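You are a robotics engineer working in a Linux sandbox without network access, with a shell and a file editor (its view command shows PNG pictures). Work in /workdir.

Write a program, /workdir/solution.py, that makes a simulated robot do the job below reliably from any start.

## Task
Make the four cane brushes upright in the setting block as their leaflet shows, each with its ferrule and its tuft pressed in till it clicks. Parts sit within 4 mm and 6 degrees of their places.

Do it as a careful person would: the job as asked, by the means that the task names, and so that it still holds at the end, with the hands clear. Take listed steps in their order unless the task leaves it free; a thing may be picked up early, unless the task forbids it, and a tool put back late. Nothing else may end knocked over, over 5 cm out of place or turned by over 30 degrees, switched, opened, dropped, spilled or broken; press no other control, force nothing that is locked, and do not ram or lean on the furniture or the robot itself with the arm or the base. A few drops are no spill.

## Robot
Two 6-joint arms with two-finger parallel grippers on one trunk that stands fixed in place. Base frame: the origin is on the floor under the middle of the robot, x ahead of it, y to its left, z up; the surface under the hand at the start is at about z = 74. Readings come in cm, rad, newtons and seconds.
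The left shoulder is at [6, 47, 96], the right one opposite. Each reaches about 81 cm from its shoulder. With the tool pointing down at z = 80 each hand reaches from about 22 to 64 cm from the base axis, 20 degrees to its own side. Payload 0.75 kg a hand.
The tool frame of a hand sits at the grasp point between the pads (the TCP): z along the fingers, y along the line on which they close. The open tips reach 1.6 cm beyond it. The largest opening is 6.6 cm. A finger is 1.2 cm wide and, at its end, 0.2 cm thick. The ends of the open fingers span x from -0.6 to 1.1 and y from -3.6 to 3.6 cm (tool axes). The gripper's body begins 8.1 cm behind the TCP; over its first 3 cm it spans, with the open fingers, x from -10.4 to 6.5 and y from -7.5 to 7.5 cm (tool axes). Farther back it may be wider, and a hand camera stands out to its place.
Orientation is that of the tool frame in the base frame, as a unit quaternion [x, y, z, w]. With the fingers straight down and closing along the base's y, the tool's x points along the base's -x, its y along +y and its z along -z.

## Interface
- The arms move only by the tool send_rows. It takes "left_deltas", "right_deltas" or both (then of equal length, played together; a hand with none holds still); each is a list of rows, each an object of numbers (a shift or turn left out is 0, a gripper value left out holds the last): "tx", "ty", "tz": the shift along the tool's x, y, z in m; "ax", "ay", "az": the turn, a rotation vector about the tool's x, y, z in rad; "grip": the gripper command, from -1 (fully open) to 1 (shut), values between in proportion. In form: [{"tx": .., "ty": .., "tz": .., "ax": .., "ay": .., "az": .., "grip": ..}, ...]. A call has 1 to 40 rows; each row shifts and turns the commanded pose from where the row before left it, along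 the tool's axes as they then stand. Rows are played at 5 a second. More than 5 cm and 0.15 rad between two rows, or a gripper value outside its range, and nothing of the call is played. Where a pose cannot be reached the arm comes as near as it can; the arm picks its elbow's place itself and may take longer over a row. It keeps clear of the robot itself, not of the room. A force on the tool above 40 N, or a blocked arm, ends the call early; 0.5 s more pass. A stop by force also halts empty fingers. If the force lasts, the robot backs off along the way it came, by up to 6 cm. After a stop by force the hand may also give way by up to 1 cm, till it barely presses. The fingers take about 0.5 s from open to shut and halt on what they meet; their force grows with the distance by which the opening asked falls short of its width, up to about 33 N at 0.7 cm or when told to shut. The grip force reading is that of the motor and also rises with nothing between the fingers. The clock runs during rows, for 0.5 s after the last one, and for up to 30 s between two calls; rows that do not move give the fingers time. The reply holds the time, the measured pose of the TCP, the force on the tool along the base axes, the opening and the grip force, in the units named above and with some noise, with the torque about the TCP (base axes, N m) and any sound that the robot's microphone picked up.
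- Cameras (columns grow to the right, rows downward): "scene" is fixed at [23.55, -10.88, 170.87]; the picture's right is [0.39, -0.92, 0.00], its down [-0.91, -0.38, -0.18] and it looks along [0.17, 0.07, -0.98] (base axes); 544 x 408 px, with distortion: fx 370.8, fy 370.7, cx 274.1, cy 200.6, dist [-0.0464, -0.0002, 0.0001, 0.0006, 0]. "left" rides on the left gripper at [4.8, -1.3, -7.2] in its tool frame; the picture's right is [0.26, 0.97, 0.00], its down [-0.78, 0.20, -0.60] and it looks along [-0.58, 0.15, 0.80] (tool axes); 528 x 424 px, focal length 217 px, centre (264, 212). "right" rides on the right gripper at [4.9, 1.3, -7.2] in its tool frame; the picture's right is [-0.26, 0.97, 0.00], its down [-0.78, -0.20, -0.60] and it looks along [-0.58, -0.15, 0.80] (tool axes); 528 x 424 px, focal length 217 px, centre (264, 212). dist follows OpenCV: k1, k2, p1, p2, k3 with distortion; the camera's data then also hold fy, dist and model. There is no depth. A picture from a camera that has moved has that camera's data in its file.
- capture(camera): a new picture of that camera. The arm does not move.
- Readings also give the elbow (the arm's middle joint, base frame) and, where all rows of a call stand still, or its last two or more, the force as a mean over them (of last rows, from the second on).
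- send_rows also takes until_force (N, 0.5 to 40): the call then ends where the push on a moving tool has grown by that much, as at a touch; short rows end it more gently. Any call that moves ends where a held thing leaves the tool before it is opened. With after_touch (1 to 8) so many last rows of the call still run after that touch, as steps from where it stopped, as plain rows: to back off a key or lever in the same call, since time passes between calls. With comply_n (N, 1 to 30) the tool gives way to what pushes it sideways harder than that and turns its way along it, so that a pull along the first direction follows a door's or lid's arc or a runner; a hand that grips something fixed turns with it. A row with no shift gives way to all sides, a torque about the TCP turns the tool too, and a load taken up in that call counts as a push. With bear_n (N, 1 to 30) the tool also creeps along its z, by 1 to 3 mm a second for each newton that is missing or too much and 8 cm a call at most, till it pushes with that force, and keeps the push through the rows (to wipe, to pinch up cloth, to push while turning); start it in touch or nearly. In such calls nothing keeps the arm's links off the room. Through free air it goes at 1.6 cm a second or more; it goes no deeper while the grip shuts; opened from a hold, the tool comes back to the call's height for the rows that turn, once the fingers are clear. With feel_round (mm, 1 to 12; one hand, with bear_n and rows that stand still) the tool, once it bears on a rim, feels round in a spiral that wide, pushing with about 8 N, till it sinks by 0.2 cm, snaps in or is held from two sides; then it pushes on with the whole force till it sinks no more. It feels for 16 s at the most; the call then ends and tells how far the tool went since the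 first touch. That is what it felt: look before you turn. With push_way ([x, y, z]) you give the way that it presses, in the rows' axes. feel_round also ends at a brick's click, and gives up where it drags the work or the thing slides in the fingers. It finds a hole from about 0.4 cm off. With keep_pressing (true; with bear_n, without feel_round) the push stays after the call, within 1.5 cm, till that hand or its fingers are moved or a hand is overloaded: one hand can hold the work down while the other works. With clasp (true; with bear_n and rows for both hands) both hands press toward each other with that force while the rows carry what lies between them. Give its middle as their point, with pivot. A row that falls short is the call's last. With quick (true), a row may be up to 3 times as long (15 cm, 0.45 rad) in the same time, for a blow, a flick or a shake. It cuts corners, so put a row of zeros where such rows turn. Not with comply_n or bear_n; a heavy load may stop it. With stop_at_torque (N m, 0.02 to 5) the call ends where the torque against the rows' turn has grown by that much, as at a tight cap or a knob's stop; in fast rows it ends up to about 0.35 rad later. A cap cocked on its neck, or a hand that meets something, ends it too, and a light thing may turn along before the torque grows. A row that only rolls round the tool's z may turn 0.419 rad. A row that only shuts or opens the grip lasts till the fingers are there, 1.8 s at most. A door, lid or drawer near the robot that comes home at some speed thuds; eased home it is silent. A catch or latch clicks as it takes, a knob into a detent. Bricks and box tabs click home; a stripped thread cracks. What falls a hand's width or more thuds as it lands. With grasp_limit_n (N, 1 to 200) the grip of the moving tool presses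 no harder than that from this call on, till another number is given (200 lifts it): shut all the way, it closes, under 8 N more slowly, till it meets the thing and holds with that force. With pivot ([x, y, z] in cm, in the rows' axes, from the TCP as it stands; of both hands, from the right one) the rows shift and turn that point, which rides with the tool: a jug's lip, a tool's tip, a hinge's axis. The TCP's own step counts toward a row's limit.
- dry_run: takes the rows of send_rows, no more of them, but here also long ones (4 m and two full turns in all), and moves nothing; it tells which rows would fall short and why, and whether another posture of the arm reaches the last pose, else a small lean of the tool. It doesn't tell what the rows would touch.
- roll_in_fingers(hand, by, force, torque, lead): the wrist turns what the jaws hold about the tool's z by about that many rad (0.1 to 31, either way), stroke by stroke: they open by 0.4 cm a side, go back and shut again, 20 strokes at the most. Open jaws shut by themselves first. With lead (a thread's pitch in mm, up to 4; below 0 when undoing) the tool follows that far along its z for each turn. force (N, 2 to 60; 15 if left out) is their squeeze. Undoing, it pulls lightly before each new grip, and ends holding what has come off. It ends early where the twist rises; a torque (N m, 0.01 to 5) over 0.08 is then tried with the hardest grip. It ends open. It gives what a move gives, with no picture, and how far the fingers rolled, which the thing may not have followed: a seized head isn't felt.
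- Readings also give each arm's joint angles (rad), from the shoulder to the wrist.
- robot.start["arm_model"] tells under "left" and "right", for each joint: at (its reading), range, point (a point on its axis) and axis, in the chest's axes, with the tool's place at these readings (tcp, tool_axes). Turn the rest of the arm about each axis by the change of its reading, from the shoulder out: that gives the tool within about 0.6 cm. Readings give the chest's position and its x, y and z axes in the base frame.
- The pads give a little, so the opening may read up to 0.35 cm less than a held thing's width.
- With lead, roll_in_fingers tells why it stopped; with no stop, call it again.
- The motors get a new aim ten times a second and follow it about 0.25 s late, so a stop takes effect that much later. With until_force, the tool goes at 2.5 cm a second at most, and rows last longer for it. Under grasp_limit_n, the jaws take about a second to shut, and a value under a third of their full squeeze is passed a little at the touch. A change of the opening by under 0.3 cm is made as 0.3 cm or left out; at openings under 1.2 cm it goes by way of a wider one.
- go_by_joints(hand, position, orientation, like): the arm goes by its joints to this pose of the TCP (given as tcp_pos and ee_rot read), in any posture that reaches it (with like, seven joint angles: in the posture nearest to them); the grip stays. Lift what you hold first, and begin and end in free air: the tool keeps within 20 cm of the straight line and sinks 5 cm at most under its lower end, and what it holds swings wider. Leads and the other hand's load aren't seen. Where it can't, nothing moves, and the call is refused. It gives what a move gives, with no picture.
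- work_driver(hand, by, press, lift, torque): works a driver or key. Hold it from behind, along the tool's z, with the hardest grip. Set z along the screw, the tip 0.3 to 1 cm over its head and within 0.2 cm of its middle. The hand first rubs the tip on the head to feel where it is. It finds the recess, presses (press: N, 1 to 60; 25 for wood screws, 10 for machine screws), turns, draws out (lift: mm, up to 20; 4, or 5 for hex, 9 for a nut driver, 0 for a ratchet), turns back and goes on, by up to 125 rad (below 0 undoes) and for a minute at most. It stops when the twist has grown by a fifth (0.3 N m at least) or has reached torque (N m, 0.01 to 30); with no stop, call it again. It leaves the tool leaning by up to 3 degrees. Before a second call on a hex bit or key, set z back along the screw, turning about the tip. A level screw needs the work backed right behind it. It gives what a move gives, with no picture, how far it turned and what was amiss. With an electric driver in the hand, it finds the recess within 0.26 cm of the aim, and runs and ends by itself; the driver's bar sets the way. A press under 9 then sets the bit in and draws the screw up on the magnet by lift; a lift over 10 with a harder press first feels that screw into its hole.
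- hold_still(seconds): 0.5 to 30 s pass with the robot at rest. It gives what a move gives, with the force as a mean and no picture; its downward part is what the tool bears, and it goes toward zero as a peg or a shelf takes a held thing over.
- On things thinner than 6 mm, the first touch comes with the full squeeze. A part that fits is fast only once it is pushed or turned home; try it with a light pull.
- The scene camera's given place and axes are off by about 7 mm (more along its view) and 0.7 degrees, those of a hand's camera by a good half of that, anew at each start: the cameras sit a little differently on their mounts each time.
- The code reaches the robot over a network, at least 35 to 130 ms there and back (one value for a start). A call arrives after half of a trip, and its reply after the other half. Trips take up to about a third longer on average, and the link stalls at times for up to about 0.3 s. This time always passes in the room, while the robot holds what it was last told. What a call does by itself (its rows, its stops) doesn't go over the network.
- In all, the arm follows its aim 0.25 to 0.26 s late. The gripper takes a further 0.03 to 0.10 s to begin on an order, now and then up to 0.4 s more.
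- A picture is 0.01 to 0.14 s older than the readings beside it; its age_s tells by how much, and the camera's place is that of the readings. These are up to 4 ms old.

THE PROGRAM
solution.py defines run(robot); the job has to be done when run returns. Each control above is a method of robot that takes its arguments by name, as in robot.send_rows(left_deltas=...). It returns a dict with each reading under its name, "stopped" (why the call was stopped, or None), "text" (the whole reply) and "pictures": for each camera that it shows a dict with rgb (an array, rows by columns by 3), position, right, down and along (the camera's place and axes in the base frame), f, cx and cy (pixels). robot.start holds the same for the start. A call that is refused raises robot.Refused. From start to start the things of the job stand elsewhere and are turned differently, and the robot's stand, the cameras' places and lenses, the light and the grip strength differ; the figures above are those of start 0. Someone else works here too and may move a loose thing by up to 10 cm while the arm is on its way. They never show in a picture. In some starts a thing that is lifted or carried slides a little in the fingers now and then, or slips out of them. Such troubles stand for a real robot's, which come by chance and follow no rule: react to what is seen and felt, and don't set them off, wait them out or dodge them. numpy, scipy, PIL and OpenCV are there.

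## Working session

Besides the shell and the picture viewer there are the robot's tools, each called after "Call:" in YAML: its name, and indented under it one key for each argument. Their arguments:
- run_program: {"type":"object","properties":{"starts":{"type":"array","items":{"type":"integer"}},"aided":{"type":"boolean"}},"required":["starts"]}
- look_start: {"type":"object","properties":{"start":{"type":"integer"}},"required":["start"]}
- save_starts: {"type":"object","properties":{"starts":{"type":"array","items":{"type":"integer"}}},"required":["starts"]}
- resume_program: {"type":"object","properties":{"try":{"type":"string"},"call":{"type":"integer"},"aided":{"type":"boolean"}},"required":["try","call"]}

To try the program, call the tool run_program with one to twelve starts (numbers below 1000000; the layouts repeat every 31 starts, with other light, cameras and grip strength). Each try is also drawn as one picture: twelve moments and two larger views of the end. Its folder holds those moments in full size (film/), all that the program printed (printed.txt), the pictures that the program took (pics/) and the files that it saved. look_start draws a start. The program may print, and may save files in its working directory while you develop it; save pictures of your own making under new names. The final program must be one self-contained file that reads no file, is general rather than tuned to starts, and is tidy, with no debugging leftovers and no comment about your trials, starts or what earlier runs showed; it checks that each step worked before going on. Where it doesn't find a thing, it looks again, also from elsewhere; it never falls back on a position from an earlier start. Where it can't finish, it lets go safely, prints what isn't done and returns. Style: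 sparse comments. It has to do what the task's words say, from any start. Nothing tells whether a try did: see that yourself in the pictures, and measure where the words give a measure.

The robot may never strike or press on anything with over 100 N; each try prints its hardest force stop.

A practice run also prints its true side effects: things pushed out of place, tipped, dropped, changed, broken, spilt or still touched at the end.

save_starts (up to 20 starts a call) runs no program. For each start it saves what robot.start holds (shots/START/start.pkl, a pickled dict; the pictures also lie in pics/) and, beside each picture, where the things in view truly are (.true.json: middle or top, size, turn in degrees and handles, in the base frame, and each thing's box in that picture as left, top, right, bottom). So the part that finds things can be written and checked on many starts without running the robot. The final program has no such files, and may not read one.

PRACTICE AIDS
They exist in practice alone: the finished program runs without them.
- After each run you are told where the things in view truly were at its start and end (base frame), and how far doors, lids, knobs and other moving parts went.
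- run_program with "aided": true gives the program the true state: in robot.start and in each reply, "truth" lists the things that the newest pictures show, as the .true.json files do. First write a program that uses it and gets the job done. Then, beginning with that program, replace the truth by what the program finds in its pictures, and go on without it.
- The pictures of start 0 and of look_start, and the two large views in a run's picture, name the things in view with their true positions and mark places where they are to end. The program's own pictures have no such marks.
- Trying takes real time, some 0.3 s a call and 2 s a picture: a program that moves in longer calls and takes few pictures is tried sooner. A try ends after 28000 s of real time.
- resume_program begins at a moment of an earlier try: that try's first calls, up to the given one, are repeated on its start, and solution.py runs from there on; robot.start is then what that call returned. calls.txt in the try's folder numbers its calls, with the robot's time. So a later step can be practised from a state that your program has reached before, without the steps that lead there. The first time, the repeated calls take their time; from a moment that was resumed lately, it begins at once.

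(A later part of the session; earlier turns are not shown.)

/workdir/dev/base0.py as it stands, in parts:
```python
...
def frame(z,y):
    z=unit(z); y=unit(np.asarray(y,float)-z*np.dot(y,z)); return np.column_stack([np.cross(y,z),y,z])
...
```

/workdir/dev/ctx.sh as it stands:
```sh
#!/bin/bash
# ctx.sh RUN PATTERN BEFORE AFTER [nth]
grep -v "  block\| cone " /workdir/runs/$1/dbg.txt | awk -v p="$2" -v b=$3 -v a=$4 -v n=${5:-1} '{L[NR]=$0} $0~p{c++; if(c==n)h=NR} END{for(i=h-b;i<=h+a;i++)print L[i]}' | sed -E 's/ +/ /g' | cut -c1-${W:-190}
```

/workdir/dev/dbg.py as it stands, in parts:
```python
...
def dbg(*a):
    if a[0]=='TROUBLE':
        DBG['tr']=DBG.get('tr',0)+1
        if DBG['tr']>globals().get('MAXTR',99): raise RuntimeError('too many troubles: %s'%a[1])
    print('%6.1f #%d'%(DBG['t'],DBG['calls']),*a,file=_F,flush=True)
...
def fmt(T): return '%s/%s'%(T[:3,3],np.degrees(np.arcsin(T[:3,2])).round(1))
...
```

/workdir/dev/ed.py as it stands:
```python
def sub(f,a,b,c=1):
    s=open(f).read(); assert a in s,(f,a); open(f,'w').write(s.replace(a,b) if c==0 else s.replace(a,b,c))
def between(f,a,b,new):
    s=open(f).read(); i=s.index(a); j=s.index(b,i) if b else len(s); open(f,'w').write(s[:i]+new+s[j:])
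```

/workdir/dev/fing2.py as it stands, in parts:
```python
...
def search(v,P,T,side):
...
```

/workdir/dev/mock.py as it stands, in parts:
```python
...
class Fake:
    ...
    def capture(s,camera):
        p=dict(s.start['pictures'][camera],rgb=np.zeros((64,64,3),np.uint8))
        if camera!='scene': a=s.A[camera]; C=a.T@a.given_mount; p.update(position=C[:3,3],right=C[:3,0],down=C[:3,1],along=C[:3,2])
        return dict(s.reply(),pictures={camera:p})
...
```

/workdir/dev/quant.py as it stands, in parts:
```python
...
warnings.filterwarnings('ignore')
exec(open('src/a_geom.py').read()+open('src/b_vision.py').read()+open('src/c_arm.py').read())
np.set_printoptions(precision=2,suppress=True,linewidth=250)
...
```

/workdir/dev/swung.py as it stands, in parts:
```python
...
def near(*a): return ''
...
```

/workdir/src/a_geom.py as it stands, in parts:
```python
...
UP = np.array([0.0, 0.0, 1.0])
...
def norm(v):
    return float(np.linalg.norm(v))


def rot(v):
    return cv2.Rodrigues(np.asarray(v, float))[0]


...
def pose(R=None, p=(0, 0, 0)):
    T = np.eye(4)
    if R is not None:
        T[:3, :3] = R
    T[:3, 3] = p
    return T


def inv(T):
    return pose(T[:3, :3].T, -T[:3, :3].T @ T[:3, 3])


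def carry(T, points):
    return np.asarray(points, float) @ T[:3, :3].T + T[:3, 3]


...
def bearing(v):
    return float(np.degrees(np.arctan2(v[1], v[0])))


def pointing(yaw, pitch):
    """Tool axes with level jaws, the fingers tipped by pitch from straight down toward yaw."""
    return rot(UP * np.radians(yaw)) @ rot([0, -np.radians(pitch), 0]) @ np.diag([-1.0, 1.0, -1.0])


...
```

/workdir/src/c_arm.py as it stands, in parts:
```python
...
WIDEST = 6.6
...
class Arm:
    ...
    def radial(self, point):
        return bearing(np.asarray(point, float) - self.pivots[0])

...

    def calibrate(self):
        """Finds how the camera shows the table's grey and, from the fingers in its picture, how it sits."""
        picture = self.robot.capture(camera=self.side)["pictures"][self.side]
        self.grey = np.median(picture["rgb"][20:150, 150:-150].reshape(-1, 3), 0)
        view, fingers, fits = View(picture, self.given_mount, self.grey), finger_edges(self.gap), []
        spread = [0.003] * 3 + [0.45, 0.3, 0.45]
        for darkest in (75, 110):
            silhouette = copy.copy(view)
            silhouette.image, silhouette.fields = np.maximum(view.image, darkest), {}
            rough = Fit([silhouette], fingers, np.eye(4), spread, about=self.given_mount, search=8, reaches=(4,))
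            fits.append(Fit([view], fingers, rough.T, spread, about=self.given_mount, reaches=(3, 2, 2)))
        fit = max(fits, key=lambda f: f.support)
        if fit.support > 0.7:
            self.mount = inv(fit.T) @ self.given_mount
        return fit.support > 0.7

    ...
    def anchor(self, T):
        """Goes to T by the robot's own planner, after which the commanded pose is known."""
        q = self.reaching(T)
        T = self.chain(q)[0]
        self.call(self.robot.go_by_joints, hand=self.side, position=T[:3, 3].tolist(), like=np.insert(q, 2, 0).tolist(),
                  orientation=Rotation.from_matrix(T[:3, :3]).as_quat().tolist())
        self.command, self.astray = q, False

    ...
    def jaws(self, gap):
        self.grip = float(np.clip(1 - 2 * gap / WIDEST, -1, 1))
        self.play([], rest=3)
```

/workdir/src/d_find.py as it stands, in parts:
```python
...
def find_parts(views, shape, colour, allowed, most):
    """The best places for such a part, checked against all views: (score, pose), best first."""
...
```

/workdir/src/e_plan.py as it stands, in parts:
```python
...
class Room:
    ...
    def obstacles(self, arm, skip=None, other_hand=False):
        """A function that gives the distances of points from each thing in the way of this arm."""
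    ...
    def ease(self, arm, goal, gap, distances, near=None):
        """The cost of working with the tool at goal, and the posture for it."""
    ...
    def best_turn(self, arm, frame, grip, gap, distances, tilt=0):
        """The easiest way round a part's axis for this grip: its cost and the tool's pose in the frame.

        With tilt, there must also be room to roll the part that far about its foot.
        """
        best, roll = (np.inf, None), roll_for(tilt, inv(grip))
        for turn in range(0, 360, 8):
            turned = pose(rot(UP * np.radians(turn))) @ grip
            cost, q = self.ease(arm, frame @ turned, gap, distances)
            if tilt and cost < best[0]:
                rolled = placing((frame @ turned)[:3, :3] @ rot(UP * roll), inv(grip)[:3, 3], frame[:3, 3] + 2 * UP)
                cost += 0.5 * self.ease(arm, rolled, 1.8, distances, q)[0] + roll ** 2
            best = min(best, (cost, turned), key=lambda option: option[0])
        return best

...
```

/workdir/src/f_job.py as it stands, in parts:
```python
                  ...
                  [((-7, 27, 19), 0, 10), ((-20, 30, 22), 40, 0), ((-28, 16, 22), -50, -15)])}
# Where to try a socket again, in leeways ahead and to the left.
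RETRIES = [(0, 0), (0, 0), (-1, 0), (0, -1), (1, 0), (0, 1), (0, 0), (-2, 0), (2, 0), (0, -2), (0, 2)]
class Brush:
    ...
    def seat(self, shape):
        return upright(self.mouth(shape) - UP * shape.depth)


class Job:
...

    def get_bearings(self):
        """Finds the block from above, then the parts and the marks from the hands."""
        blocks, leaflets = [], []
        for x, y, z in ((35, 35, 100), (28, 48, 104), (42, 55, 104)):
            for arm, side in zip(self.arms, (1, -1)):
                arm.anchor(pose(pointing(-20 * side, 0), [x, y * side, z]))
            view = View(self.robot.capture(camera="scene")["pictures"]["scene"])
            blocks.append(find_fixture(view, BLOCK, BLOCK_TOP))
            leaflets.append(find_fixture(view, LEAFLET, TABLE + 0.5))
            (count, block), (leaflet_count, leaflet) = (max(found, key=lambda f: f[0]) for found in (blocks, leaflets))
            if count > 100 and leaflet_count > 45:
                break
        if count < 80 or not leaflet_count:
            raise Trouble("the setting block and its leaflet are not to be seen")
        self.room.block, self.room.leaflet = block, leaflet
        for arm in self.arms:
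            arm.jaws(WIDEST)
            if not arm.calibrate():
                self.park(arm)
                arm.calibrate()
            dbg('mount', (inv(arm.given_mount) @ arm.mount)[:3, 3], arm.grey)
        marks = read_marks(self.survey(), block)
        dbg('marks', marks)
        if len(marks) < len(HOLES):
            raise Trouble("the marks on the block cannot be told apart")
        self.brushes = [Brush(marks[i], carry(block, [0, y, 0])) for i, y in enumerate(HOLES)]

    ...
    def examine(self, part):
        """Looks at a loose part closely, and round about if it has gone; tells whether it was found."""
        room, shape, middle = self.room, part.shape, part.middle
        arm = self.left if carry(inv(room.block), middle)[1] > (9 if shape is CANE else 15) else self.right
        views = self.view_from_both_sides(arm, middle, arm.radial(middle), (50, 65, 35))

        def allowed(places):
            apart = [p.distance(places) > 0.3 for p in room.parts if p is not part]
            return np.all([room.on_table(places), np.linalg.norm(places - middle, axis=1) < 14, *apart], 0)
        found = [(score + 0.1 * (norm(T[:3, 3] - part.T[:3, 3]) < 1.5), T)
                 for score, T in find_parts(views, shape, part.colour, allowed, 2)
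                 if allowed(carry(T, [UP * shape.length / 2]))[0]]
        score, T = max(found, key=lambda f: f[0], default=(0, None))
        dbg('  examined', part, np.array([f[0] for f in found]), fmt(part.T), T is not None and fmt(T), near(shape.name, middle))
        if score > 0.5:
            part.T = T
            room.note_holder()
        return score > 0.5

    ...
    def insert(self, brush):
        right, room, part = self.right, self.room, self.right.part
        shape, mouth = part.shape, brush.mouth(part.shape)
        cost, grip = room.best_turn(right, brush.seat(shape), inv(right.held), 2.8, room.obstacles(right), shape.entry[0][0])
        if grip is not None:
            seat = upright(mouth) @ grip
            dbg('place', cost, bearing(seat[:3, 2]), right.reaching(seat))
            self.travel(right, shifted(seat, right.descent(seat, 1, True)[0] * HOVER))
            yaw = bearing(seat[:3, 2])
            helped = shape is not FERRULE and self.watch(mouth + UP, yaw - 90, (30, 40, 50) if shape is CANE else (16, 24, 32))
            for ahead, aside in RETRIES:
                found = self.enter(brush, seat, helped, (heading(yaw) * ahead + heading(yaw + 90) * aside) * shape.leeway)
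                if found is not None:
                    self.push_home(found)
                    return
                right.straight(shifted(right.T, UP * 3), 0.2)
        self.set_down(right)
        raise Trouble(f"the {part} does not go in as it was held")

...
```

```bash
cd /workdir && grep -E "=====|ENTRY ferrule|TROUBLE|^[ 0-9.#]+(take|place|gap)|examined" runs/033_start82/dbg.txt | sed -n '/===== ferrule/,/===== tuft/p' | sed -E 's/ +/ /g' | cut -c1-230 | head -50
```

```text
 654.1 #422 ===== ferrule red
 668.8 #429 examined ferrule [0.83 0.55] [ 43.6 -15.08 74.16]/[-0.6 -0.8 89.1] [ 43.8 -15.06 73.88]/[-1. -0.5 88.9] <[42.8, -16.5, 74.9] -119 0>
 668.8 #429 take right ferrule 6.0 (55, -47, 3.8, array([ 1.03, 0.98, 1.34, -0.93, 1.36, 2.39]))
 692.0 #444 gap 1.74 [-0.03 0.03 1.37]
 694.2 #446 place 3.418971006107367 16.080090265645854 [ 0.84 1.04 0.79 -0.85 0.62 1.13]
 726.1 #468 ENTRY ferrule 32 [0. 0. 0.] -3,-2,-5/-5 11,-3,0/-5 0,-2,7/2 4,8,21/22 2,21,44/66 -3,22,70/63 -10,-2,32/-10 D 0.57 1.4 <[60.5, 1.2, 85.0] -56 1> <[60.6, 1.1, 79.7] -120 2>
 746.0 #484 ===== ferrule blue
 756.2 #490 examined ferrule [0.92 0.18] [48.29 0.54 74.23]/[-0.7 0.7 89. ] [48.3 0.69 74. ]/[ 0.6 1.2 88.6] <[47.5, -0.7, 74.9] -90 0>
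 756.2 #490 take right ferrule 4.2 (55, 15, 3.8, array([ 1.02, 0.94, 1.42, 1.58, -0.58, -1.06]))
 775.5 #503 gap 1.74 [-0.07 -0.02 1.12]
 794.5 #515 TROUBLE the ferrule does not go in as it was held
 811.0 #524 examined ferrule [0.86] [37.45 -4.6 74.03]/[-0.2 -0.5 89.5] [37.45 -4.41 73.99]/[ 0.3 -0.3 89.5] <[36.7, -5.9, 74.9] -82 0>
 811.0 #524 take right ferrule 3.7 (55, 24, 3.8, array([ 1.14, 0.72, 1.97, 1.07, -0.66, -0.45]))
 828.7 #537 gap 1.74 [-0.11 -0.05 1.29]
 830.9 #539 place 2.635113109023493 7.838488391734925 [ 0.81 0.9 1.07 2.08 -0.61 -1.69]
 865.9 #560 ENTRY ferrule 32 [0. 0. 0.] -9,6,-5/-5 4,-5,-2/-8 0,2,-3/-12 2,0,0/-12 4,8,0/-11 5,9,19/8 2,17,18/21 D 0.72 3.0 <[60.7, -4.6, 84.9] -98 2> <[60.7, -4.8, 79.7] -104 3>
 888.7 #579 ===== ferrule black
 899.6 #585 examined ferrule [0.94 0.19] [49.09 -4.9 74.16]/[-0.3 -0.1 89.7] [49.08 -4.86 74.08]/[-0.5 -0.1 89.5] <[48.3, -6.3, 74.9] -93 0>
 899.6 #585 take right ferrule 4.0 (35, 0, 3.8, array([ 0.93, 0.88, 1.34, -0.8 , 0.7 , 1.53]))
 921.6 #599 gap 1.77 [0.06 0. 1.15]
 924.2 #601 place 3.6560229131931266 25.109272237766536 [ 0.61 0.79 1.11 -0.17 0.64 0.33]
 959.7 #623 ENTRY ferrule 32 [0. 0. 0.] -2,-7,2/2 10,-5,0/2 5,7,2/4 2,11,-1/1 14,16,11/12 4,13,6/17 16,2,7/23 D 0.82 2.6 <[60.7, -10.7, 84.8] -70 1> <[60.7, -10.9, 79.7] -61 2>
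 985.5 #641 ===== ferrule white
 996.7 #647 examined ferrule [0.82] [ 51.13 -11.18 74.17]/[ 0.3 0.2 89.6] [ 51.14 -10.99 74.06]/[-0.7 -0.7 89. ] <[50.3, -12.5, 74.9] -78 0>
 996.7 #647 take right ferrule 4.6 (40, -31, 3.8, array([ 0.9 , 0.97, 1.2 , -0.82, 1.06, 1.94]))
1031.3 #671 gap 1.74 [ 0. -0. 1.12]
1049.5 #683 TROUBLE the ferrule does not go in as it was held
1063.4 #692 examined ferrule [0.89 0.21] [37.48 -4.56 74.09]/[ 0.6 0.5 89.2] [37.54 -4.47 74. ]/[ 0.5 0.1 89.5] <[36.8, -6.0, 74.9] -70 0>
1063.4 #692 take right ferrule 4.2 (50, 16, 3.8, array([ 1.16, 0.72, 1.87, 1.46, -0.63, -0.72]))
1082.9 #705 gap 1.74 [-0.19 -0.05 1.05]
1100.5 #717 TROUBLE the ferrule does not go in as it was held
1118.1 #726 examined ferrule [0.94] [37.44 -4.6 74.03]/[ 0.4 0.7 89.2] [37.5 -4.47 74.03]/[-0.2 0.6 89.4] <[36.7, -5.9, 74.9] -70 0>
1118.1 #726 take right ferrule 4.1 (50, 15, 3.8, array([ 1.17, 0.72, 1.87, 1.46, -0.64, -0.73]))
1137.7 #739 gap 1.74 [-0.07 -0.02 1.35]
1140.0 #741 place 2.6119670662658887 71.28297440525861 [ 0.29 0.78 1.26 1.03 0.82 -1.56]
1175.7 #763 ENTRY ferrule 32 [0. 0. 0.] 7,8,5/5 26,6,17/20 42,20,14/32 81,18,28/54 101,26,47/65 126,34,69/68 126,49,103/70 P [1.03 0.6 0.1 ] D -0.10 10.6 <[61.8, -16.4, 85.7] -14 1> <[61.0, -16.8, 79.7] -56 4>
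1207.9 #785 ENTRY ferrule 32 [0. 0. 0.] 2,-10,7/7 7,9,-3/2 25,2,2/4 62,29,15/17 75,37,39/50 81,46,60/52 103,52,100/60 P [0.79 0.61 0.09] D -0.09 11.4 <[61.6, -16.5, 85.7] -15 4> <[61.0, -16.8, 79.7] -55 4>
1239.1 #806 ENTRY ferrule 32 [-0.06 -0.19 0. ] 2,-10,6/6 28,-2,14/20 48,15,16/32 72,38,20/46 101,38,36/55 116,48,62/61 111,69,100/67 P [0.8 0.61 0.09] D -0.09 11.6 <[61.5, -16.5, 85.7] -15 4> <[60.9, -16.9, 79.7] -50 4>
1270.7 #827 ENTRY ferrule 32 [ 0.19 -0.06 0. ] 6,8,7/7 23,6,3/8 41,7,8/13 73,13,21/29 105,28,39/57 126,40,66/64 123,57,106/70 P [1.2 0.62 0.14] D -0.14 10.7 <[61.9, -16.4, 85.7] -15 4> <[60.9, -16.8, 79.7] -50 4>
1302.3 #848 ENTRY ferrule 32 [0.06 0.19 0. ] 12,3,2/0 31,15,9/6 52,8,15/19 84,21,26/38 100,23,43/55 124,40,67/60 128,60,104/64 P [1.17 0.94 0.14] D -0.14 12.5 <[61.9, -16.1, 85.7] -15 5> <[60.9, -16.8, 79.7] -47 4>
1332.5 #868 ENTRY ferrule 32 [-0.19 0.06 0. ] 0,4,7/6 25,3,18/23 41,7,-9/11 62,32,1/22 88,18,0/15 93,30,-2/5 96,29,24/22 D 0.66 3.6 <[61.3, -16.7, 84.9] -15 6> <[60.9, -16.9, 79.7] -45 3>
1361.9 #887 ===== tuft blue
```

```bash
cd /workdir && grep -E "=====|ENTRY ferrule|TROUBLE|^[ 0-9.#]+(take|place|gap)|examined" runs/033_start79/dbg.txt | sed -n '/===== ferrule/,/===== tuft/p' | sed -E 's/ +/ /g' | cut -c1-230 | tail -30
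```

```text
 994.4 #592 TROUBLE laid down for practice
1013.8 #601 examined ferrule [0.77] [37.39 -7.2 75.1 ]/[-28.3 56.3 16.8] [36.88 -6.02 74.69]/[-55.5 -34.5 0.7] <[36.0, -5.8, 74.9] 30 90>
1013.8 #601 take right ferrule 3.5 (85, -176, 3.8, array([0.91, 0.88, 1.21, 0.07, 1.14, 0.26]))
1033.6 #614 gap 1.7 [ 0.36 -0.2 1.17]
1036.3 #616 place 2.100760970541724 -0.3376138401735239 [ 0.83 0.93 1.41 1.04 -0.99 -0.67]
1094.8 #656 ENTRY ferrule 32 [0. 0. 0.] 0,12,17/16 4,-12,30/46 6,-8,36/55 10,-3,40/56 8,2,52/58 -3,-2,68/52 -7,0,94/48 P [ 0.06 0.42 -0.02] D 0.02 13.3 <[60.2, -10.5, 85.7] 177 91> <[60.7, -10.7, 79.7] -80 4>
1146.8 #695 ENTRY ferrule 32 [0. 0. 0.] 4,8,15/16 8,-9,26/41 3,1,34/57 5,-3,36/55 2,-2,43/54 0,-3,59/52 2,7,90/54 P [ 0.04 0.4 -0.03] D 0.03 11.6 <[60.3, -10.6, 85.7] 177 91> <[60.7, -10.7, 79.7] -79 4>
1199.5 #734 ENTRY ferrule 32 [-0.2 0. 0. ] -7,4,5/5 8,-7,19/24 8,1,23/46 7,0,27/59 2,-5,39/57 1,-8,57/54 1,0,91/55 P [-0.2 0.31 -0.18] D 0.18 13.2 <[60.1, -10.7, 85.7] 177 90> <[60.8, -10.7, 79.7] -79 4>
1251.2 #773 ENTRY ferrule 32 [-0. -0.2 0. ] -6,8,-8/-8 -1,-6,4/-4 -2,0,10/5 13,-3,15/20 13,-6,26/47 12,2,44/54 3,7,78/56 P [ 0.02 0.23 -0.12] D 0.12 11.6 <[60.0, -10.7, 85.7] 177 90> <[60.7, -10.7, 79.7] -79 4>
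1280.9 #794 ENTRY ferrule 32 [ 0.2 -0. 0. ] -3,1,10/10 14,2,25/34 11,-9,29/52 10,2,36/59 6,-6,45/54 2,-4,64/55 1,6,96/54 P [0.25 0.35 0. ] D -0.00 11.6 <[60.9, -10.7, 85.8] 177 90> <[60.8, -10.7, 79.7] -79 4>
1311.3 #815 ENTRY ferrule 32 [0. 0.2 0. ] 1,0,10/10 15,-13,20/29 7,7,29/57 4,-1,30/53 0,-7,35/51 6,3,53/53 -3,3,83/53 P [ 0.03 0.55 -0.14] D 0.14 13.1 <[60.3, -10.4, 85.8] 177 91> <[60.7, -10.7, 79.7] -79 4>
1352.6 #845 ENTRY ferrule 32 [0. 0. 0.] 2,4,3/2 3,-4,17/19 12,-1,21/40 11,-4,26/56 3,-5,37/56 14,4,56/54 2,4,87/54 P [ 0.08 0.34 -0.06] D 0.06 11.8 <[60.2, -10.6, 85.8] 177 91> <[60.8, -10.7, 79.7] -79 4>
1383.3 #867 ENTRY ferrule 32 [-0.4 0. 0. ] 0,6,16/16 22,6,30/45 9,1,35/55 1,-5,40/56 -4,-6,47/52 3,2,70/58 0,6,100/53 P [-0.36 0.4 0.08] D -0.08 12.4 <[60.3, -10.7, 85.8] 178 90> <[60.7, -10.7, 79.7] -78 4>
1424.2 #897 ENTRY ferrule 32 [ 0.4 -0. 0. ] 15,0,13/13 4,10,28/40 4,-5,33/54 15,-8,38/55 2,-11,47/55 -4,-2,64/52 2,10,93/53 P [ 0.58 0.45 -0.01] D 0.01 11.9 <[60.8, -10.5, 85.8] 177 91> <[60.8, -10.7, 79.7] -78 4>
1465.8 #927 ENTRY ferrule 32 [-0. -0.4 0. ] 3,4,10/9 3,4,4/13 3,2,11/24 10,-8,18/44 12,-1,37/62 1,2,55/54 -3,3,90/57 P [-0.04 -0.01 -0.03] D 0.03 11.5 <[60.2, -11.0, 85.8] 177 91> <[60.7, -10.7, 79.7] -78 4>
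1495.2 #948 ENTRY ferrule 32 [0. 0.4 0. ] 6,-3,27/26 11,-3,41/55 14,-6,47/56 5,0,48/52 -3,-3,56/54 -2,-7,69/47 10,5,92/46 P [0.15 0.75 0. ] D -0.00 12.0 <[60.7, -10.3, 85.8] 177 91> <[60.8, -10.7, 79.7] -79 4>
1522.0 #960 TROUBLE the ferrule does not go in as it was held
1540.4 #969 examined ferrule [0.87] [36.94 -7.31 75.12]/[ 0.4 89.4 -0.5] [36.17 -6. 74.95]/[88.9 -0.6 -1. ] <[36.9, -5.6, 74.9] 90 90>
1540.4 #969 take right ferrule 3.0 (85, 173, 3.8, array([0.89, 0.88, 1.19, 0.08, 1.13, 0.86]))
1563.3 #982 gap 1.74 [-0.22 -0. 1.24]
1565.9 #984 place 1.8908209973640382 0.17827258437812332 [ 0.82 0.93 1.41 1.02 -0.98 -0.64]
1616.6 #1018 ENTRY ferrule 32 [0. 0. 0.] 2,-9,3/3 4,2,18/21 9,-11,22/43 16,-1,29/63 13,-10,40/56 5,-10,59/55 -8,-5,90/55 P [ 0.03 0.32 -0.04] D 0.04 12.6 <[60.1, -10.6, 85.7] 133 178> <[60.7, -10.7, 79.7] -78 5>
1678.9 #1065 ENTRY ferrule 32 [0. 0. 0.] 0,4,0/0 1,6,-5/-6 -1,-8,-2/-8 8,-5,8/0 5,2,-14/-13 -12,10,5/-5 0,15,-3/-7 D 0.93 5.6 <[60.8, -10.7, 84.8] 134 178> <[60.7, -10.9, 79.7] -79 2>
1712.1 #1084 ===== ferrule white
1726.0 #1090 examined ferrule [0.8] [ 54.33 -22.45 74.01]/[-0.4 1.2 88.8] [ 54.32 -22.28 73.97]/[-0.2 1.1 88.9] <[54.1, -21.6, 74.9] -72 0>
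1726.0 #1090 take right ferrule 5.5 (50, -41, 3.8, array([ 0.79, 0.96, 1.33, -1.08, 1.09, 2.13]))
1749.7 #1104 gap 1.78 [ 0.05 -0.04 1.08]
1752.2 #1106 place 2.7307635540285173 -8.443177377208398 [ 0.7 0.73 1.35 -1.08 0.7 1.56]
1784.0 #1128 ENTRY ferrule 32 [0. 0. 0.] 0,-4,4/4 9,0,-4/0 2,4,9/9 -7,0,-13/-2 9,11,15/14 -12,9,-10/5 -4,5,0/7 D 0.90 2.0 <[60.7, -16.8, 84.8] -40 1> <[60.7, -16.9, 79.7] -79 1>
1808.2 #1146 ===== tuft blue
```

```bash
cd /workdir && cat > dev/yawstat.py <<'E'
import re,glob,numpy as np,collections
R=[]
for d in sorted(glob.glob('runs/03[0-9]_start*')+glob.glob('runs/029_start*')):
    yaw=None
    try: L=open(d+'/dbg.txt').readlines()
    except: continue
    for l in L:
        w=l.split()
        if len(w)<4: continue
        if w[2]=='place': yaw=float(w[4]); q0=float(re.search(r'\[(.*?)\]',l)[1].split()[0]); first=True
        if w[2]=='ENTRY':
            D=float(re.search(r' D (\S+)',l)[1])
            y=float(re.findall(r'<\[(.*?)\]',l)[-1].split(',')[1]) if '<[' in l else np.nan
            rad=np.degrees(np.arctan2(y+47,54.7))
            R.append((w[3],yaw-rad,D>.45 and ' P [' not in l,D>.45,first)); first=False
for s in ('cane','ferrule','tuft'):
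    r=np.array([x[1:] for x in R if x[0]==s and x[4]],float)
    print(s,[(a,int(m.sum()),int(r[m,1].sum()),int(r[m,2].sum())) for a in range(-100,80,15) for m in [(r[:,0]>=a)&(r[:,0]<a+15)] if m.any()])
E
python3 dev/yawstat.py
cat > dev/heldstat.py <<'E'
import re,glob,sys,numpy as np
np.set_printoptions(precision=2,suppress=True,linewidth=200)
for d in sorted(glob.glob('runs/%s_start*'%sys.argv[1])):
    out={}
    for l in open(d+'/dbg.txt'):
        m=re.search(r'#(\d+) +held (\w+ )?(cane|ferrule|tuft) (\d) (\S+) \[(.*?)\]',l)
        if m: out.setdefault(m[3],[]).append((float(m[5]),float(m[6].split()[0]),int(m[1])))
    print(d[-7:],*['%s sup %s pres %s'%(k[0],np.percentile(np.array(v)[:,0],[0,10,50]),np.percentile(np.array(v)[:,1],[0,10,50])) for k,v in out.items()])
E
python3 dev/heldstat.py 033; python3 dev/heldstat.py 032
```

```text
cane [(-25, 23, 19, 23), (-10, 23, 21, 22), (5, 17, 14, 17), (20, 2, 2, 2)]
ferrule [(-55, 8, 6, 6), (-40, 41, 34, 37), (-25, 7, 7, 7), (-10, 1, 1, 1), (5, 2, 2, 2), (20, 1, 0, 0), (35, 1, 0, 0)]
tuft [(-40, 48, 46, 47), (-25, 1, 0, 1), (-10, 9, 8, 8), (5, 1, 1, 1), (20, 2, 1, 1)]
start76 c sup [0.47 0.5  0.58] pres [0.46 0.52 0.61] f sup [0.18 0.22 0.31] pres [0.   0.02 0.07]
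start79 c sup [0.48 0.51 0.56] pres [0.34 0.45 0.56] f sup [0.32 0.45 0.62] pres [0.11 0.26 0.38] t sup [0.21 0.34 0.58] pres [0.24 0.34 0.61]
start80 c sup [0.45 0.49 0.56] pres [0.42 0.49 0.55] f sup [0.54 0.55 0.65] pres [0.28 0.31 0.47] t sup [0.17 0.26 0.52] pres [0.09 0.15 0.58]
start82 c sup [0.39 0.44 0.54] pres [0.27 0.33 0.47] f sup [0.58 0.61 0.71] pres [0.19 0.26 0.6 ] t sup [0.29 0.3  0.58] pres [0.17 0.22 0.6 ]
start83 c sup [0.4  0.47 0.55] pres [0.39 0.47 0.55] f sup [0.45 0.47 0.56] pres [0.35 0.38 0.43] t sup [0.12 0.36 0.55] pres [0.1  0.28 0.47]
start85 c sup [0.45 0.45 0.53] pres [0.26 0.29 0.56]
start87 c sup [0.46 0.48 0.56] pres [0.51 0.55 0.6 ] f sup [0.56 0.6  0.7 ] pres [0.38 0.4  0.46] t sup [0.26 0.37 0.59] pres [0.2  0.28 0.61]
start90 c sup [0.51 0.52 0.57] pres [0.49 0.51 0.57] f sup [0.51 0.6  0.68] pres [0.36 0.4  0.58] t sup [0.16 0.37 0.51] pres [0.24 0.31 0.6 ]
start12 c sup [0.43 0.48 0.54] pres [0.47 0.5  0.55] f sup [0.46 0.49 0.59] pres [0.25 0.26 0.4 ] t sup [0.33 0.38 0.59] pres [0.18 0.35 0.55]
start15 c sup [0.44 0.47 0.51] pres [0.4  0.44 0.54] f sup [0.5  0.53 0.59] pres [0.32 0.33 0.42] t sup [0.27 0.32 0.55] pres [0.19 0.36 0.6 ]
start20 c sup [0.38 0.41 0.55] pres [0.3  0.35 0.51] f sup [0.48 0.57 0.71] pres [0.27 0.33 0.37] t sup [0.18 0.26 0.5 ] pres [0.1  0.24 0.56]
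start29 c sup [0.02 0.36 0.56] pres [0.08 0.36 0.57] f sup [0.58 0.59 0.77] pres [0.31 0.34 0.46] t sup [0.26 0.34 0.59] pres [0.25 0.28 0.67]
start49 c sup [0.49 0.49 0.58] pres [0.4  0.51 0.6 ] f sup [0.62 0.63 0.7 ] pres [0.33 0.35 0.38] t sup [0.26 0.41 0.53] pres [0.26 0.38 0.59]
start52 c sup [0.46 0.5  0.57] pres [0.45 0.49 0.55] f sup [0.54 0.56 0.69] pres [0.29 0.37 0.47] t sup [0.22 0.33 0.56] pres [0.31 0.32 0.63]
start56 c sup [0.41 0.47 0.51] pres [0.42 0.47 0.53] f sup [0.43 0.48 0.6 ] pres [0.21 0.24 0.31] t sup [0.28 0.31 0.56] pres [0.17 0.28 0.44]
start59 c sup [0.48 0.52 0.58] pres [0.51 0.52 0.6 ] f sup [0.49 0.53 0.77] pres [0.19 0.26 0.52] t sup [0.25 0.33 0.56] pres [0.21 0.37 0.6 ]
```

```bash
cd /workdir && grep "held ferrule" runs/033_start79/dbg.txt | awk '{print $2,$5,$6,$7,$8,$9}' | sed -n '18,32p;70,84p' | tr '\n' ';'; echo; W=200 dev/ctx.sh 033_start83 SWUNG 14 14
```

```text
#637 0 0.51 [0.45 0.72] [;#643 1 0.49 [0.57 0.72] [;#646 0 0.46 [0.47 0.72] [;#660 2 0.58 [0.25 0.56] [1.35;#664 0 0.50 [0.38 0.61] [;#667 0 0.54 [0.18 0.5 ];#673 1 0.54 [0.54 0.67] [;#676 2 0.62 [0.25 0.56] [1.34;#682 0 0.51 [0.31 0.56] [1.35;#685 0 0.66 [0.29 0.56] [1.33;#699 0 0.58 [0.21 0.56] [1.34;#703 1 0.59 [0.55 0.67] [;#706 2 0.65 [0.27 0.56] [1.31;#712 0 0.49 [0.11 0.56] [1.33;#715 0 0.68 [0.24 0.56] [1.34;#992 0 0.56 [0.34 0.78] [;#996 0 0.50 [0.34 0.78] [;#999 0 0.51 [0.39 0.78] [;#1005 0 0.47 [0.3 0.78] [;#1008 0 0.46 [0.38 0.78] [;#1022 0 0.51 [0.32 0.78] [;#1026 0 0.44 [0.29 0.78] [;#1029 0 0.47 [0.38 0.78] [;#1035 1 0.43 [0.24 0.78] [;#1038 0 0.42 [0.36 0.78] [;#1044 0 0.45 [0.27 0.78] [;#1047 0 0.44 [0.34 0.78] [;#1053 0 0.48 [0.26 0.78] [;#1056 0 0.44 [0.34 0.78] [;#1106 2 0.93 [0.6 0.83] [1.32;
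1336.9 #896 held pine tuft 0 0.48 [0.51 0.89] [ 2.37 -0.02 2.44] s 2.43 [ 61.83 -10.98 87.49]/[ 0.4 -0.7 89.2] <[60.6, -11.1, 91.9] -117 2>
1336.9 #896 socket 0.53 [ 0.03 0.02 -0.04] ERR own [ 0.55 -0.06 -0.12]
1336.9 #897 beside 0.59 0.70 n 46 slide -0.41 range 9.86 [ 0.06 -0.19 0.09] ERR two [0.18 0.01 0.05]
1341.2 #900 held pine tuft 0 0.44 [0.52 0.87] [ 2.35 -0.02 2.41] s 2.39 [ 61.81 -10.92 85.32]/[ 0.2 -0.6 89.3] <[60.6, -11.1, 89.7] -117 3>
1341.2 #900 socket 0.57 [-0.07 0.05 0.11] ERR own [ 0.61 -0.03 -0.24]
1341.2 #901 beside 0.54 0.74 n 49 slide -0.65 range 9.60 [ 0.09 -0.31 -0.2 ] ERR two [0.13 0.08 0.03]
1350.2 #907 held pine tuft 0 0.51 [0.54 0.87] [ 2.38 -0.03 2.43] s 2.42 [ 62.37 -11.02 87.03]/[ 0.5 -0.2 89.4] <[61.1, -11.2, 91.4] -116 2>
1350.2 #907 socket 0.52 [-0.11 0.06 0.14] ERR own [ 0.75 -0.01 -0.25]
1350.2 #908 beside 0.54 0.68 n 44 slide -0.64 range 9.62 [ 0.11 -0.37 0.11] ERR two [0.18 0.1 0.01]
1354.0 #911 held pine tuft 0 0.40 [0.56 0.84] [ 2.35 -0.03 2.44] s 2.41 [ 61.99 -10.98 85.57]/[ 0.3 0.1 89.7] <[60.7, -11.1, 90.0] -117 2>
1354.0 #911 socket 0.61 [-0.07 0.05 0.1 ] ERR own [ 0.71 -0.04 -0.27]
1354.0 #912 beside 0.54 0.66 n 46 slide -0.67 range 9.62 [ 0.09 -0.29 -0.24] ERR two [ 0.11 0.08 -0. ]
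1360.3 #918 ENTRY tuft 0 [0. 0. 0.] -3,1,2/-3 -4,2,5/0 -3,4,1/-2 -2,5,3/-1 D 0.81 4.0 <[60.6, -11.0, 88.1] -116 2> <[60.7, -11.0, 79.7] -79 0>
1360.3 #919 held pine tuft 0 0.12 [0.1 0.87] [2.35 0.04 2.54] s 2.47 [ 61.96 -10.82 83.69]/[-0.9 -1.3 88.4] <[60.6, -11.0, 88.1] -116 2>
1360.3 #919 SWUNG 0.25 [0.17 0.74] [-1.9 -0.89 -0.52 -0.82 -0.62 1.25] [ 63.07 -10.87 84.81]/[-31.7 0.4 58.3]
1360.3 #919 TROUBLE the pine tuft has shifted in the fingers
1396.1 #936 TROUBLE the pine tuft does not go in as it was held
1411.6 #945 examined pine tuft [0.74 0.41 0.16] [39.44 -9.62 75.14]/[-22.9 43.1 38.2] [ 41.06 -11.26 74.85]/[-20.7 68.9 3.9] <[39.0, -7.2, 75.0] 25 86>
1411.6 #945 take right pine tuft 3.0 (85, -133, 5.6, array([ 0.85, 0.86, 1.24, -0.02, 1.13, -1.1 ]))
1419.1 #949 part pine tuft sup 0.51 n 33 [0.78 1. ] [-0.1 -0. 0.3 0.2 -0. -0.2] [ 41.16 -11.26 74.82]/[-21.3 68.3 3.8] <[39.0, -7.2, 75.0] 25 86>
1422.8 #953 part pine tuft sup 0.41 n 53 [0.8 1. ] [-0. -0. 0.1 0.1 0. -0.7] [ 41.13 -11.25 74.75]/[-21. 68.6 3.9] <[39.0, -7.2, 75.0] 25 86>
1425.5 #956 part pine tuft sup 0.41 n 80 [0.82 1. ] [ 0.2 0.1 0. 0.2 -0. -0. ] [ 41.14 -11.27 74.84]/[-20.8 68.8 4. ] <[39.0, -7.2, 75.0] 25 86>
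1428.3 #958 gap 1.52 [ 0.07 -0.17 2.61]
1430.9 #960 held pine tuft 1 0.55 [0.59 0.76] [2.85 0.04 1.39] s 2.46 [ 41.07 -11.15 78.77]/[-19.7 69.9 3.9] <[39.0, -7.1, 79.1] 25 86>
1430.9 #960 place 0.9960191851052902 7.91650469983423 [ 0.77 0.87 1.49 0.85 -0.85 -0.61]
1451.8 #970 held pine tuft 0 0.57 [0.42 0.79] [2.81 0.03 1.45] s 2.42 [ 61.44 -11.98 89.67]/[ 0. 0.1 89.9] <[60.7, -12.0, 93.9] -39 1>
1455.9 #974 held pine tuft 0 0.48 [0.44 0.79] [2.81 0.05 1.45] s 2.42 [ 61.42 -11.28 87.36]/[ 0.1 -0.2 89.8] <[60.7, -11.4, 91.6] -39 1>
1455.9 #974 socket 0.48 [-0.04 0.24 -0.03] ERR own [ 0.09 -0.25 0.04]
1455.9 #975 beside 0.58 0.63 n 63 slide 0.06 range 9.27 [ 0.02 -0.05 -0.13] ERR two [ 0.15 -0.25 0.05]
```

```bash
cd /workdir && grep -E "CHECK|TROUBLE|ENTRY tuft|PRESSED" runs/033_start83/dbg.txt | tail -16 | sed -E 's/ +/ /g' | cut -c1-200; W=170 dev/ctx.sh 033_start83 "not to be seen" 14 1; grep -h SWUNG runs/03*/dbg.txt | sed -E 's/ +/ /g' | cut -c1-60 | head -30
```

```text
1026.8 #681 CHECK [-0.04 -0.02 -0.73]
1034.9 #688 PRESSED True 1.17 <[60.9, -4.7, 87.6] -76 1> <[60.8, -4.9, 79.7] -87 2>
1120.2 #748 ENTRY tuft 0 [0. 0. 0.] -6,0,-4/1 -1,2,7/13 13,9,37/42 18,11,62/67 P [ 0.14 0.09 -0.25] D 0.25 13.9 <[60.7, -16.9, 89.0] -60 1> <[60.8, -16.9, 79.7] -100 1>
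1139.0 #767 ENTRY tuft 0 [0. 0. 0.] 2,-4,15/16 -3,-4,8/9 4,0,24/25 1,0,22/23 D 0.62 3.4 <[60.6, -17.0, 88.7] -60 0> <[60.6, -17.0, 79.7] -100 1>
1139.0 #769 CHECK [-0. -0.1 -1. ]
1147.8 #777 PRESSED True 2.17 <[60.4, -17.0, 87.6] -60 1> <[60.5, -17.0, 79.7] -100 2>
1244.0 #836 ENTRY tuft 0 [0. 0. 0.] 0,-2,4/9 0,0,9/12 0,0,14/17 0,0,15/17 D 0.70 3.9 <[60.6, 0.9, 88.3] -125 4> <[60.7, 1.0, 79.7] -103 0>
1244.0 #838 CHECK [ 0.06 0.03 -0.83]
1252.3 #845 PRESSED True 1.33 <[60.9, 1.1, 87.6] -122 0> <[60.8, 1.1, 79.7] -102 1>
1360.3 #918 ENTRY tuft 0 [0. 0. 0.] -3,1,2/-3 -4,2,5/0 -3,4,1/-2 -2,5,3/-1 D 0.81 4.0 <[60.6, -11.0, 88.1] -116 2> <[60.7, -11.0, 79.7] -79 0>
1360.3 #919 TROUBLE the pine tuft has shifted in the fingers
1396.1 #936 TROUBLE the pine tuft does not go in as it was held
1459.9 #978 TROUBLE the socket for the pine tuft is not to be seen
1558.8 #1040 ENTRY tuft 0 [0. 0. 0.] -8,5,17/3 -10,3,13/0 -14,0,6/-6 -14,6,6/-7 D 0.79 5.6 <[60.6, -10.9, 88.3] -6 1> <[60.7, -11.0, 79.7] -79 1>
1558.8 #1042 CHECK [-0.7 -0.04 -0.54]
1567.2 #1049 PRESSED True 1.23 <[60.9, -10.6, 87.7] -6 1> <[60.8, -10.8, 79.7] -79 2>
1396.1 #936 TROUBLE the pine tuft does not go in as it was held
1411.6 #945 examined pine tuft [0.74 0.41 0.16] [39.44 -9.62 75.14]/[-22.9 43.1 38.2] [ 41.06 -11.26 74.85]/[-20.7 68.9 3.9] <[39.0, -7.2, 75.0] 25 86>
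1411.6 #945 take right pine tuft 3.0 (85, -133, 5.6, array([ 0.85, 0.86, 1.24, -0.02, 1.13, -1.1 ]))
1419.1 #949 part pine tuft sup 0.51 n 33 [0.78 1. ] [-0.1 -0. 0.3 0.2 -0. -0.2] [ 41.16 -11.26 74.82]/[-21.3 68.3 3.8] <[39.0, -7.2, 75.0] 25 86>
1422.8 #953 part pine tuft sup 0.41 n 53 [0.8 1. ] [-0. -0. 0.1 0.1 0. -0.7] [ 41.13 -11.25 74.75]/[-21. 68.6 3.9] <[39.0, -7.2, 75.0] 25 86>
1425.5 #956 part pine tuft sup 0.41 n 80 [0.82 1. ] [ 0.2 0.1 0. 0.2 -0. -0. ] [ 41.14 -11.27 74.84]/[-20.8 68.8 4. ] <[39.0, -7.2, 75.0] 25 86>
1428.3 #958 gap 1.52 [ 0.07 -0.17 2.61]
1430.9 #960 held pine tuft 1 0.55 [0.59 0.76] [2.85 0.04 1.39] s 2.46 [ 41.07 -11.15 78.77]/[-19.7 69.9 3.9] <[39.0, -7.1, 79.1] 25 86>
1430.9 #960 place 0.9960191851052902 7.91650469983423 [ 0.77 0.87 1.49 0.85 -0.85 -0.61]
1451.8 #970 held pine tuft 0 0.57 [0.42 0.79] [2.81 0.03 1.45] s 2.42 [ 61.44 -11.98 89.67]/[ 0. 0.1 89.9] <[60.7, -12.0, 93.9] -39 1>
1455.9 #974 held pine tuft 0 0.48 [0.44 0.79] [2.81 0.05 1.45] s 2.42 [ 61.42 -11.28 87.36]/[ 0.1 -0.2 89.8] <[60.7, -11.4, 91.6] -39 1>
1455.9 #974 socket 0.48 [-0.04 0.24 -0.03] ERR own [ 0.09 -0.25 0.04]
1455.9 #975 beside 0.58 0.63 n 63 slide 0.06 range 9.27 [ 0.02 -0.05 -0.13] ERR two [ 0.15 -0.25 0.05]
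1459.9 #978 held pine tuft 0 0.58 [0.46 0.79] [2.85 0.04 1.42] s 2.46 [ 61.3 -10.81 85.59]/[ 0.4 -0.1 89.6] <[60.6, -10.9, 89.9] -39 1>
1459.9 #978 TROUBLE the socket for the pine tuft is not to be seen
1506.5 #1001 examined pine tuft [0.82 0.38] [ 37.35 -10.32 75.15]/[ 0.3 85.3 4.7] [ 37.89 -10.23 74.72]/[ 1.8 85.6 4.1] <[37.4, -6.1, 75.0] 13 86>
 836.0 #534 SWUNG 0.76 [0.07 1. ] [ 0.1 2.63 -0.19 -0.01 -0.
1360.3 #919 SWUNG 0.25 [0.17 0.74] [-1.9 -0.89 -0.52 -0.82 -
```

```bash
cd /workdir && cat > /tmp/e1.py <<'E'
import sys; sys.path.insert(0,'dev')
from ed import *
J='src/f_job.py'
sub(J,'''# Where to try a socket again''','''# Where the left hand, and mirrored the right one, waits while the scene camera looks.
STAND_OFFS = [(35, 35, 100), (28, 48, 104), (42, 55, 104)]
# Where to try a socket again''')
sub(J,'''    def get_bearings(self):''','''    def stand_off(self, x, y, z):
        for arm, side in zip(self.arms, (1, -1)):
            if arm.astray or norm(arm.T[:3, 3] - [x, y * side, z]) > 5:
                arm.anchor(pose(pointing(-20 * side, 0), [x, y * side, z]))

    def get_bearings(self):''')
sub(J,'''        for x, y, z in ((35, 35, 100), (28, 48, 104), (42, 55, 104)):
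            for arm, side in zip(self.arms, (1, -1)):
                arm.anchor(pose(pointing(-20 * side, 0), [x, y * side, z]))
''','''        for place in STAND_OFFS:
            self.stand_off(*place)
''')
sub(J,'''        for arm in self.arms:
            arm.jaws(WIDEST)
            if not arm.calibrate():
''','''        self.stand_off(*STAND_OFFS[0])
        for arm in self.arms:
            arm.jaws(WIDEST)
            arm.note_grey()
            if not arm.calibrate():
''')
A='src/c_arm.py'
sub(A,'''    def calibrate(self):
        """Finds how the camera shows the table's grey and, from the fingers in its picture, how it sits."""
        picture = self.robot.capture(camera=self.side)["pictures"][self.side]
        self.grey = np.median(picture["rgb"][20:150, 150:-150].reshape(-1, 3), 0)
''','''    def note_grey(self):
        """With the hand over bare table: how the camera shows its grey."""
        picture = self.robot.capture(camera=self.side)["pictures"][self.side]
        self.grey = np.median(picture["rgb"][20:150, 150:-150].reshape(-1, 3), 0)

    def calibrate(self):
        """Finds how the camera sits from the fingers in its picture; tells whether that worked."""
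        picture = self.robot.capture(camera=self.side)["pictures"][self.side]
''')
sub(J,'''        cost, grip = room.best_turn(right, brush.seat(shape), inv(right.held), 2.8, room.obstacles(right), shape.entry[0][0])
''','''        around = room.obstacles(right, *brush.parts[:1])
        cost, grip = room.best_turn(right, brush.seat(shape), inv(right.held), 2.8, around, shape.entry[0][0])
''')
P='src/e_plan.py'
sub(P,'''        With tilt, there must also be room to roll the part that far about its foot.
''','''        With tilt, there must also be room to roll the part that far about its foot, and the shift
        that goes with the roll must not turn a big joint back.
''')
sub(P,'''                cost += 0.5 * self.ease(arm, rolled, 1.8, distances, q)[0] + roll ** 2
''','''                inward = max(bearing(rolled[:3, :3] @ rot(-UP * roll)[:, 2]) - arm.radial(frame[:3, 3]), 0)
                cost += 0.5 * self.ease(arm, rolled, 1.8, distances, q)[0] + roll ** 2 + (inward / 12) ** 2
'''.replace("rolled[:3, :3] @ rot(-UP * roll)[:, 2]","rolled[:3, 2]"))
between(J,'''        found = [(score + 0.1 * (norm(T''','''        if score > 0.5:
            part.T = T''','''        found = [(score, T) for score, T in find_parts(views, shape, part.colour, allowed, 2)
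                 if score > 0.45 and allowed(carry(T, [UP * shape.length / 2]))[0]]
        score, T = max(found, key=lambda f: f[0] - 0.02 * norm(carry(f[1], UP * shape.length / 2) - middle), default=(0, None))
        if T is not None and norm(carry(T, UP * shape.length / 2) - middle) > 1.5:
            score -= 0.1
        dbg('  examined', part, np.array([f[0] for f in found]), fmt(part.T), T is not None and fmt(T), near(shape.name, middle))
''')
E
python3 /tmp/e1.py && sed -n '/def examine/,/def locate/p' src/f_job.py
```

```text
    def examine(self, part):
        """Looks at a loose part closely, and round about if it has gone; tells whether it was found."""
        room, shape, middle = self.room, part.shape, part.middle
        arm = self.left if carry(inv(room.block), middle)[1] > (9 if shape is CANE else 15) else self.right
        views = self.view_from_both_sides(arm, middle, arm.radial(middle), (50, 65, 35))

        def allowed(places):
            apart = [p.distance(places) > 0.3 for p in room.parts if p is not part]
            return np.all([room.on_table(places), np.linalg.norm(places - middle, axis=1) < 14, *apart], 0)
        found = [(score, T) for score, T in find_parts(views, shape, part.colour, allowed, 2)
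                 if score > 0.45 and allowed(carry(T, [UP * shape.length / 2]))[0]]
        score, T = max(found, key=lambda f: f[0] - 0.02 * norm(carry(f[1], UP * shape.length / 2) - middle), default=(0, None))
        if T is not None and norm(carry(T, UP * shape.length / 2) - middle) > 1.5:
            score -= 0.1
        dbg('  examined', part, np.array([f[0] for f in found]), fmt(part.T), T is not None and fmt(T), near(shape.name, middle))
        if score > 0.5:
            part.T = T
            room.note_holder()
        return score > 0.5

    def locate(self, shape, colour):
```

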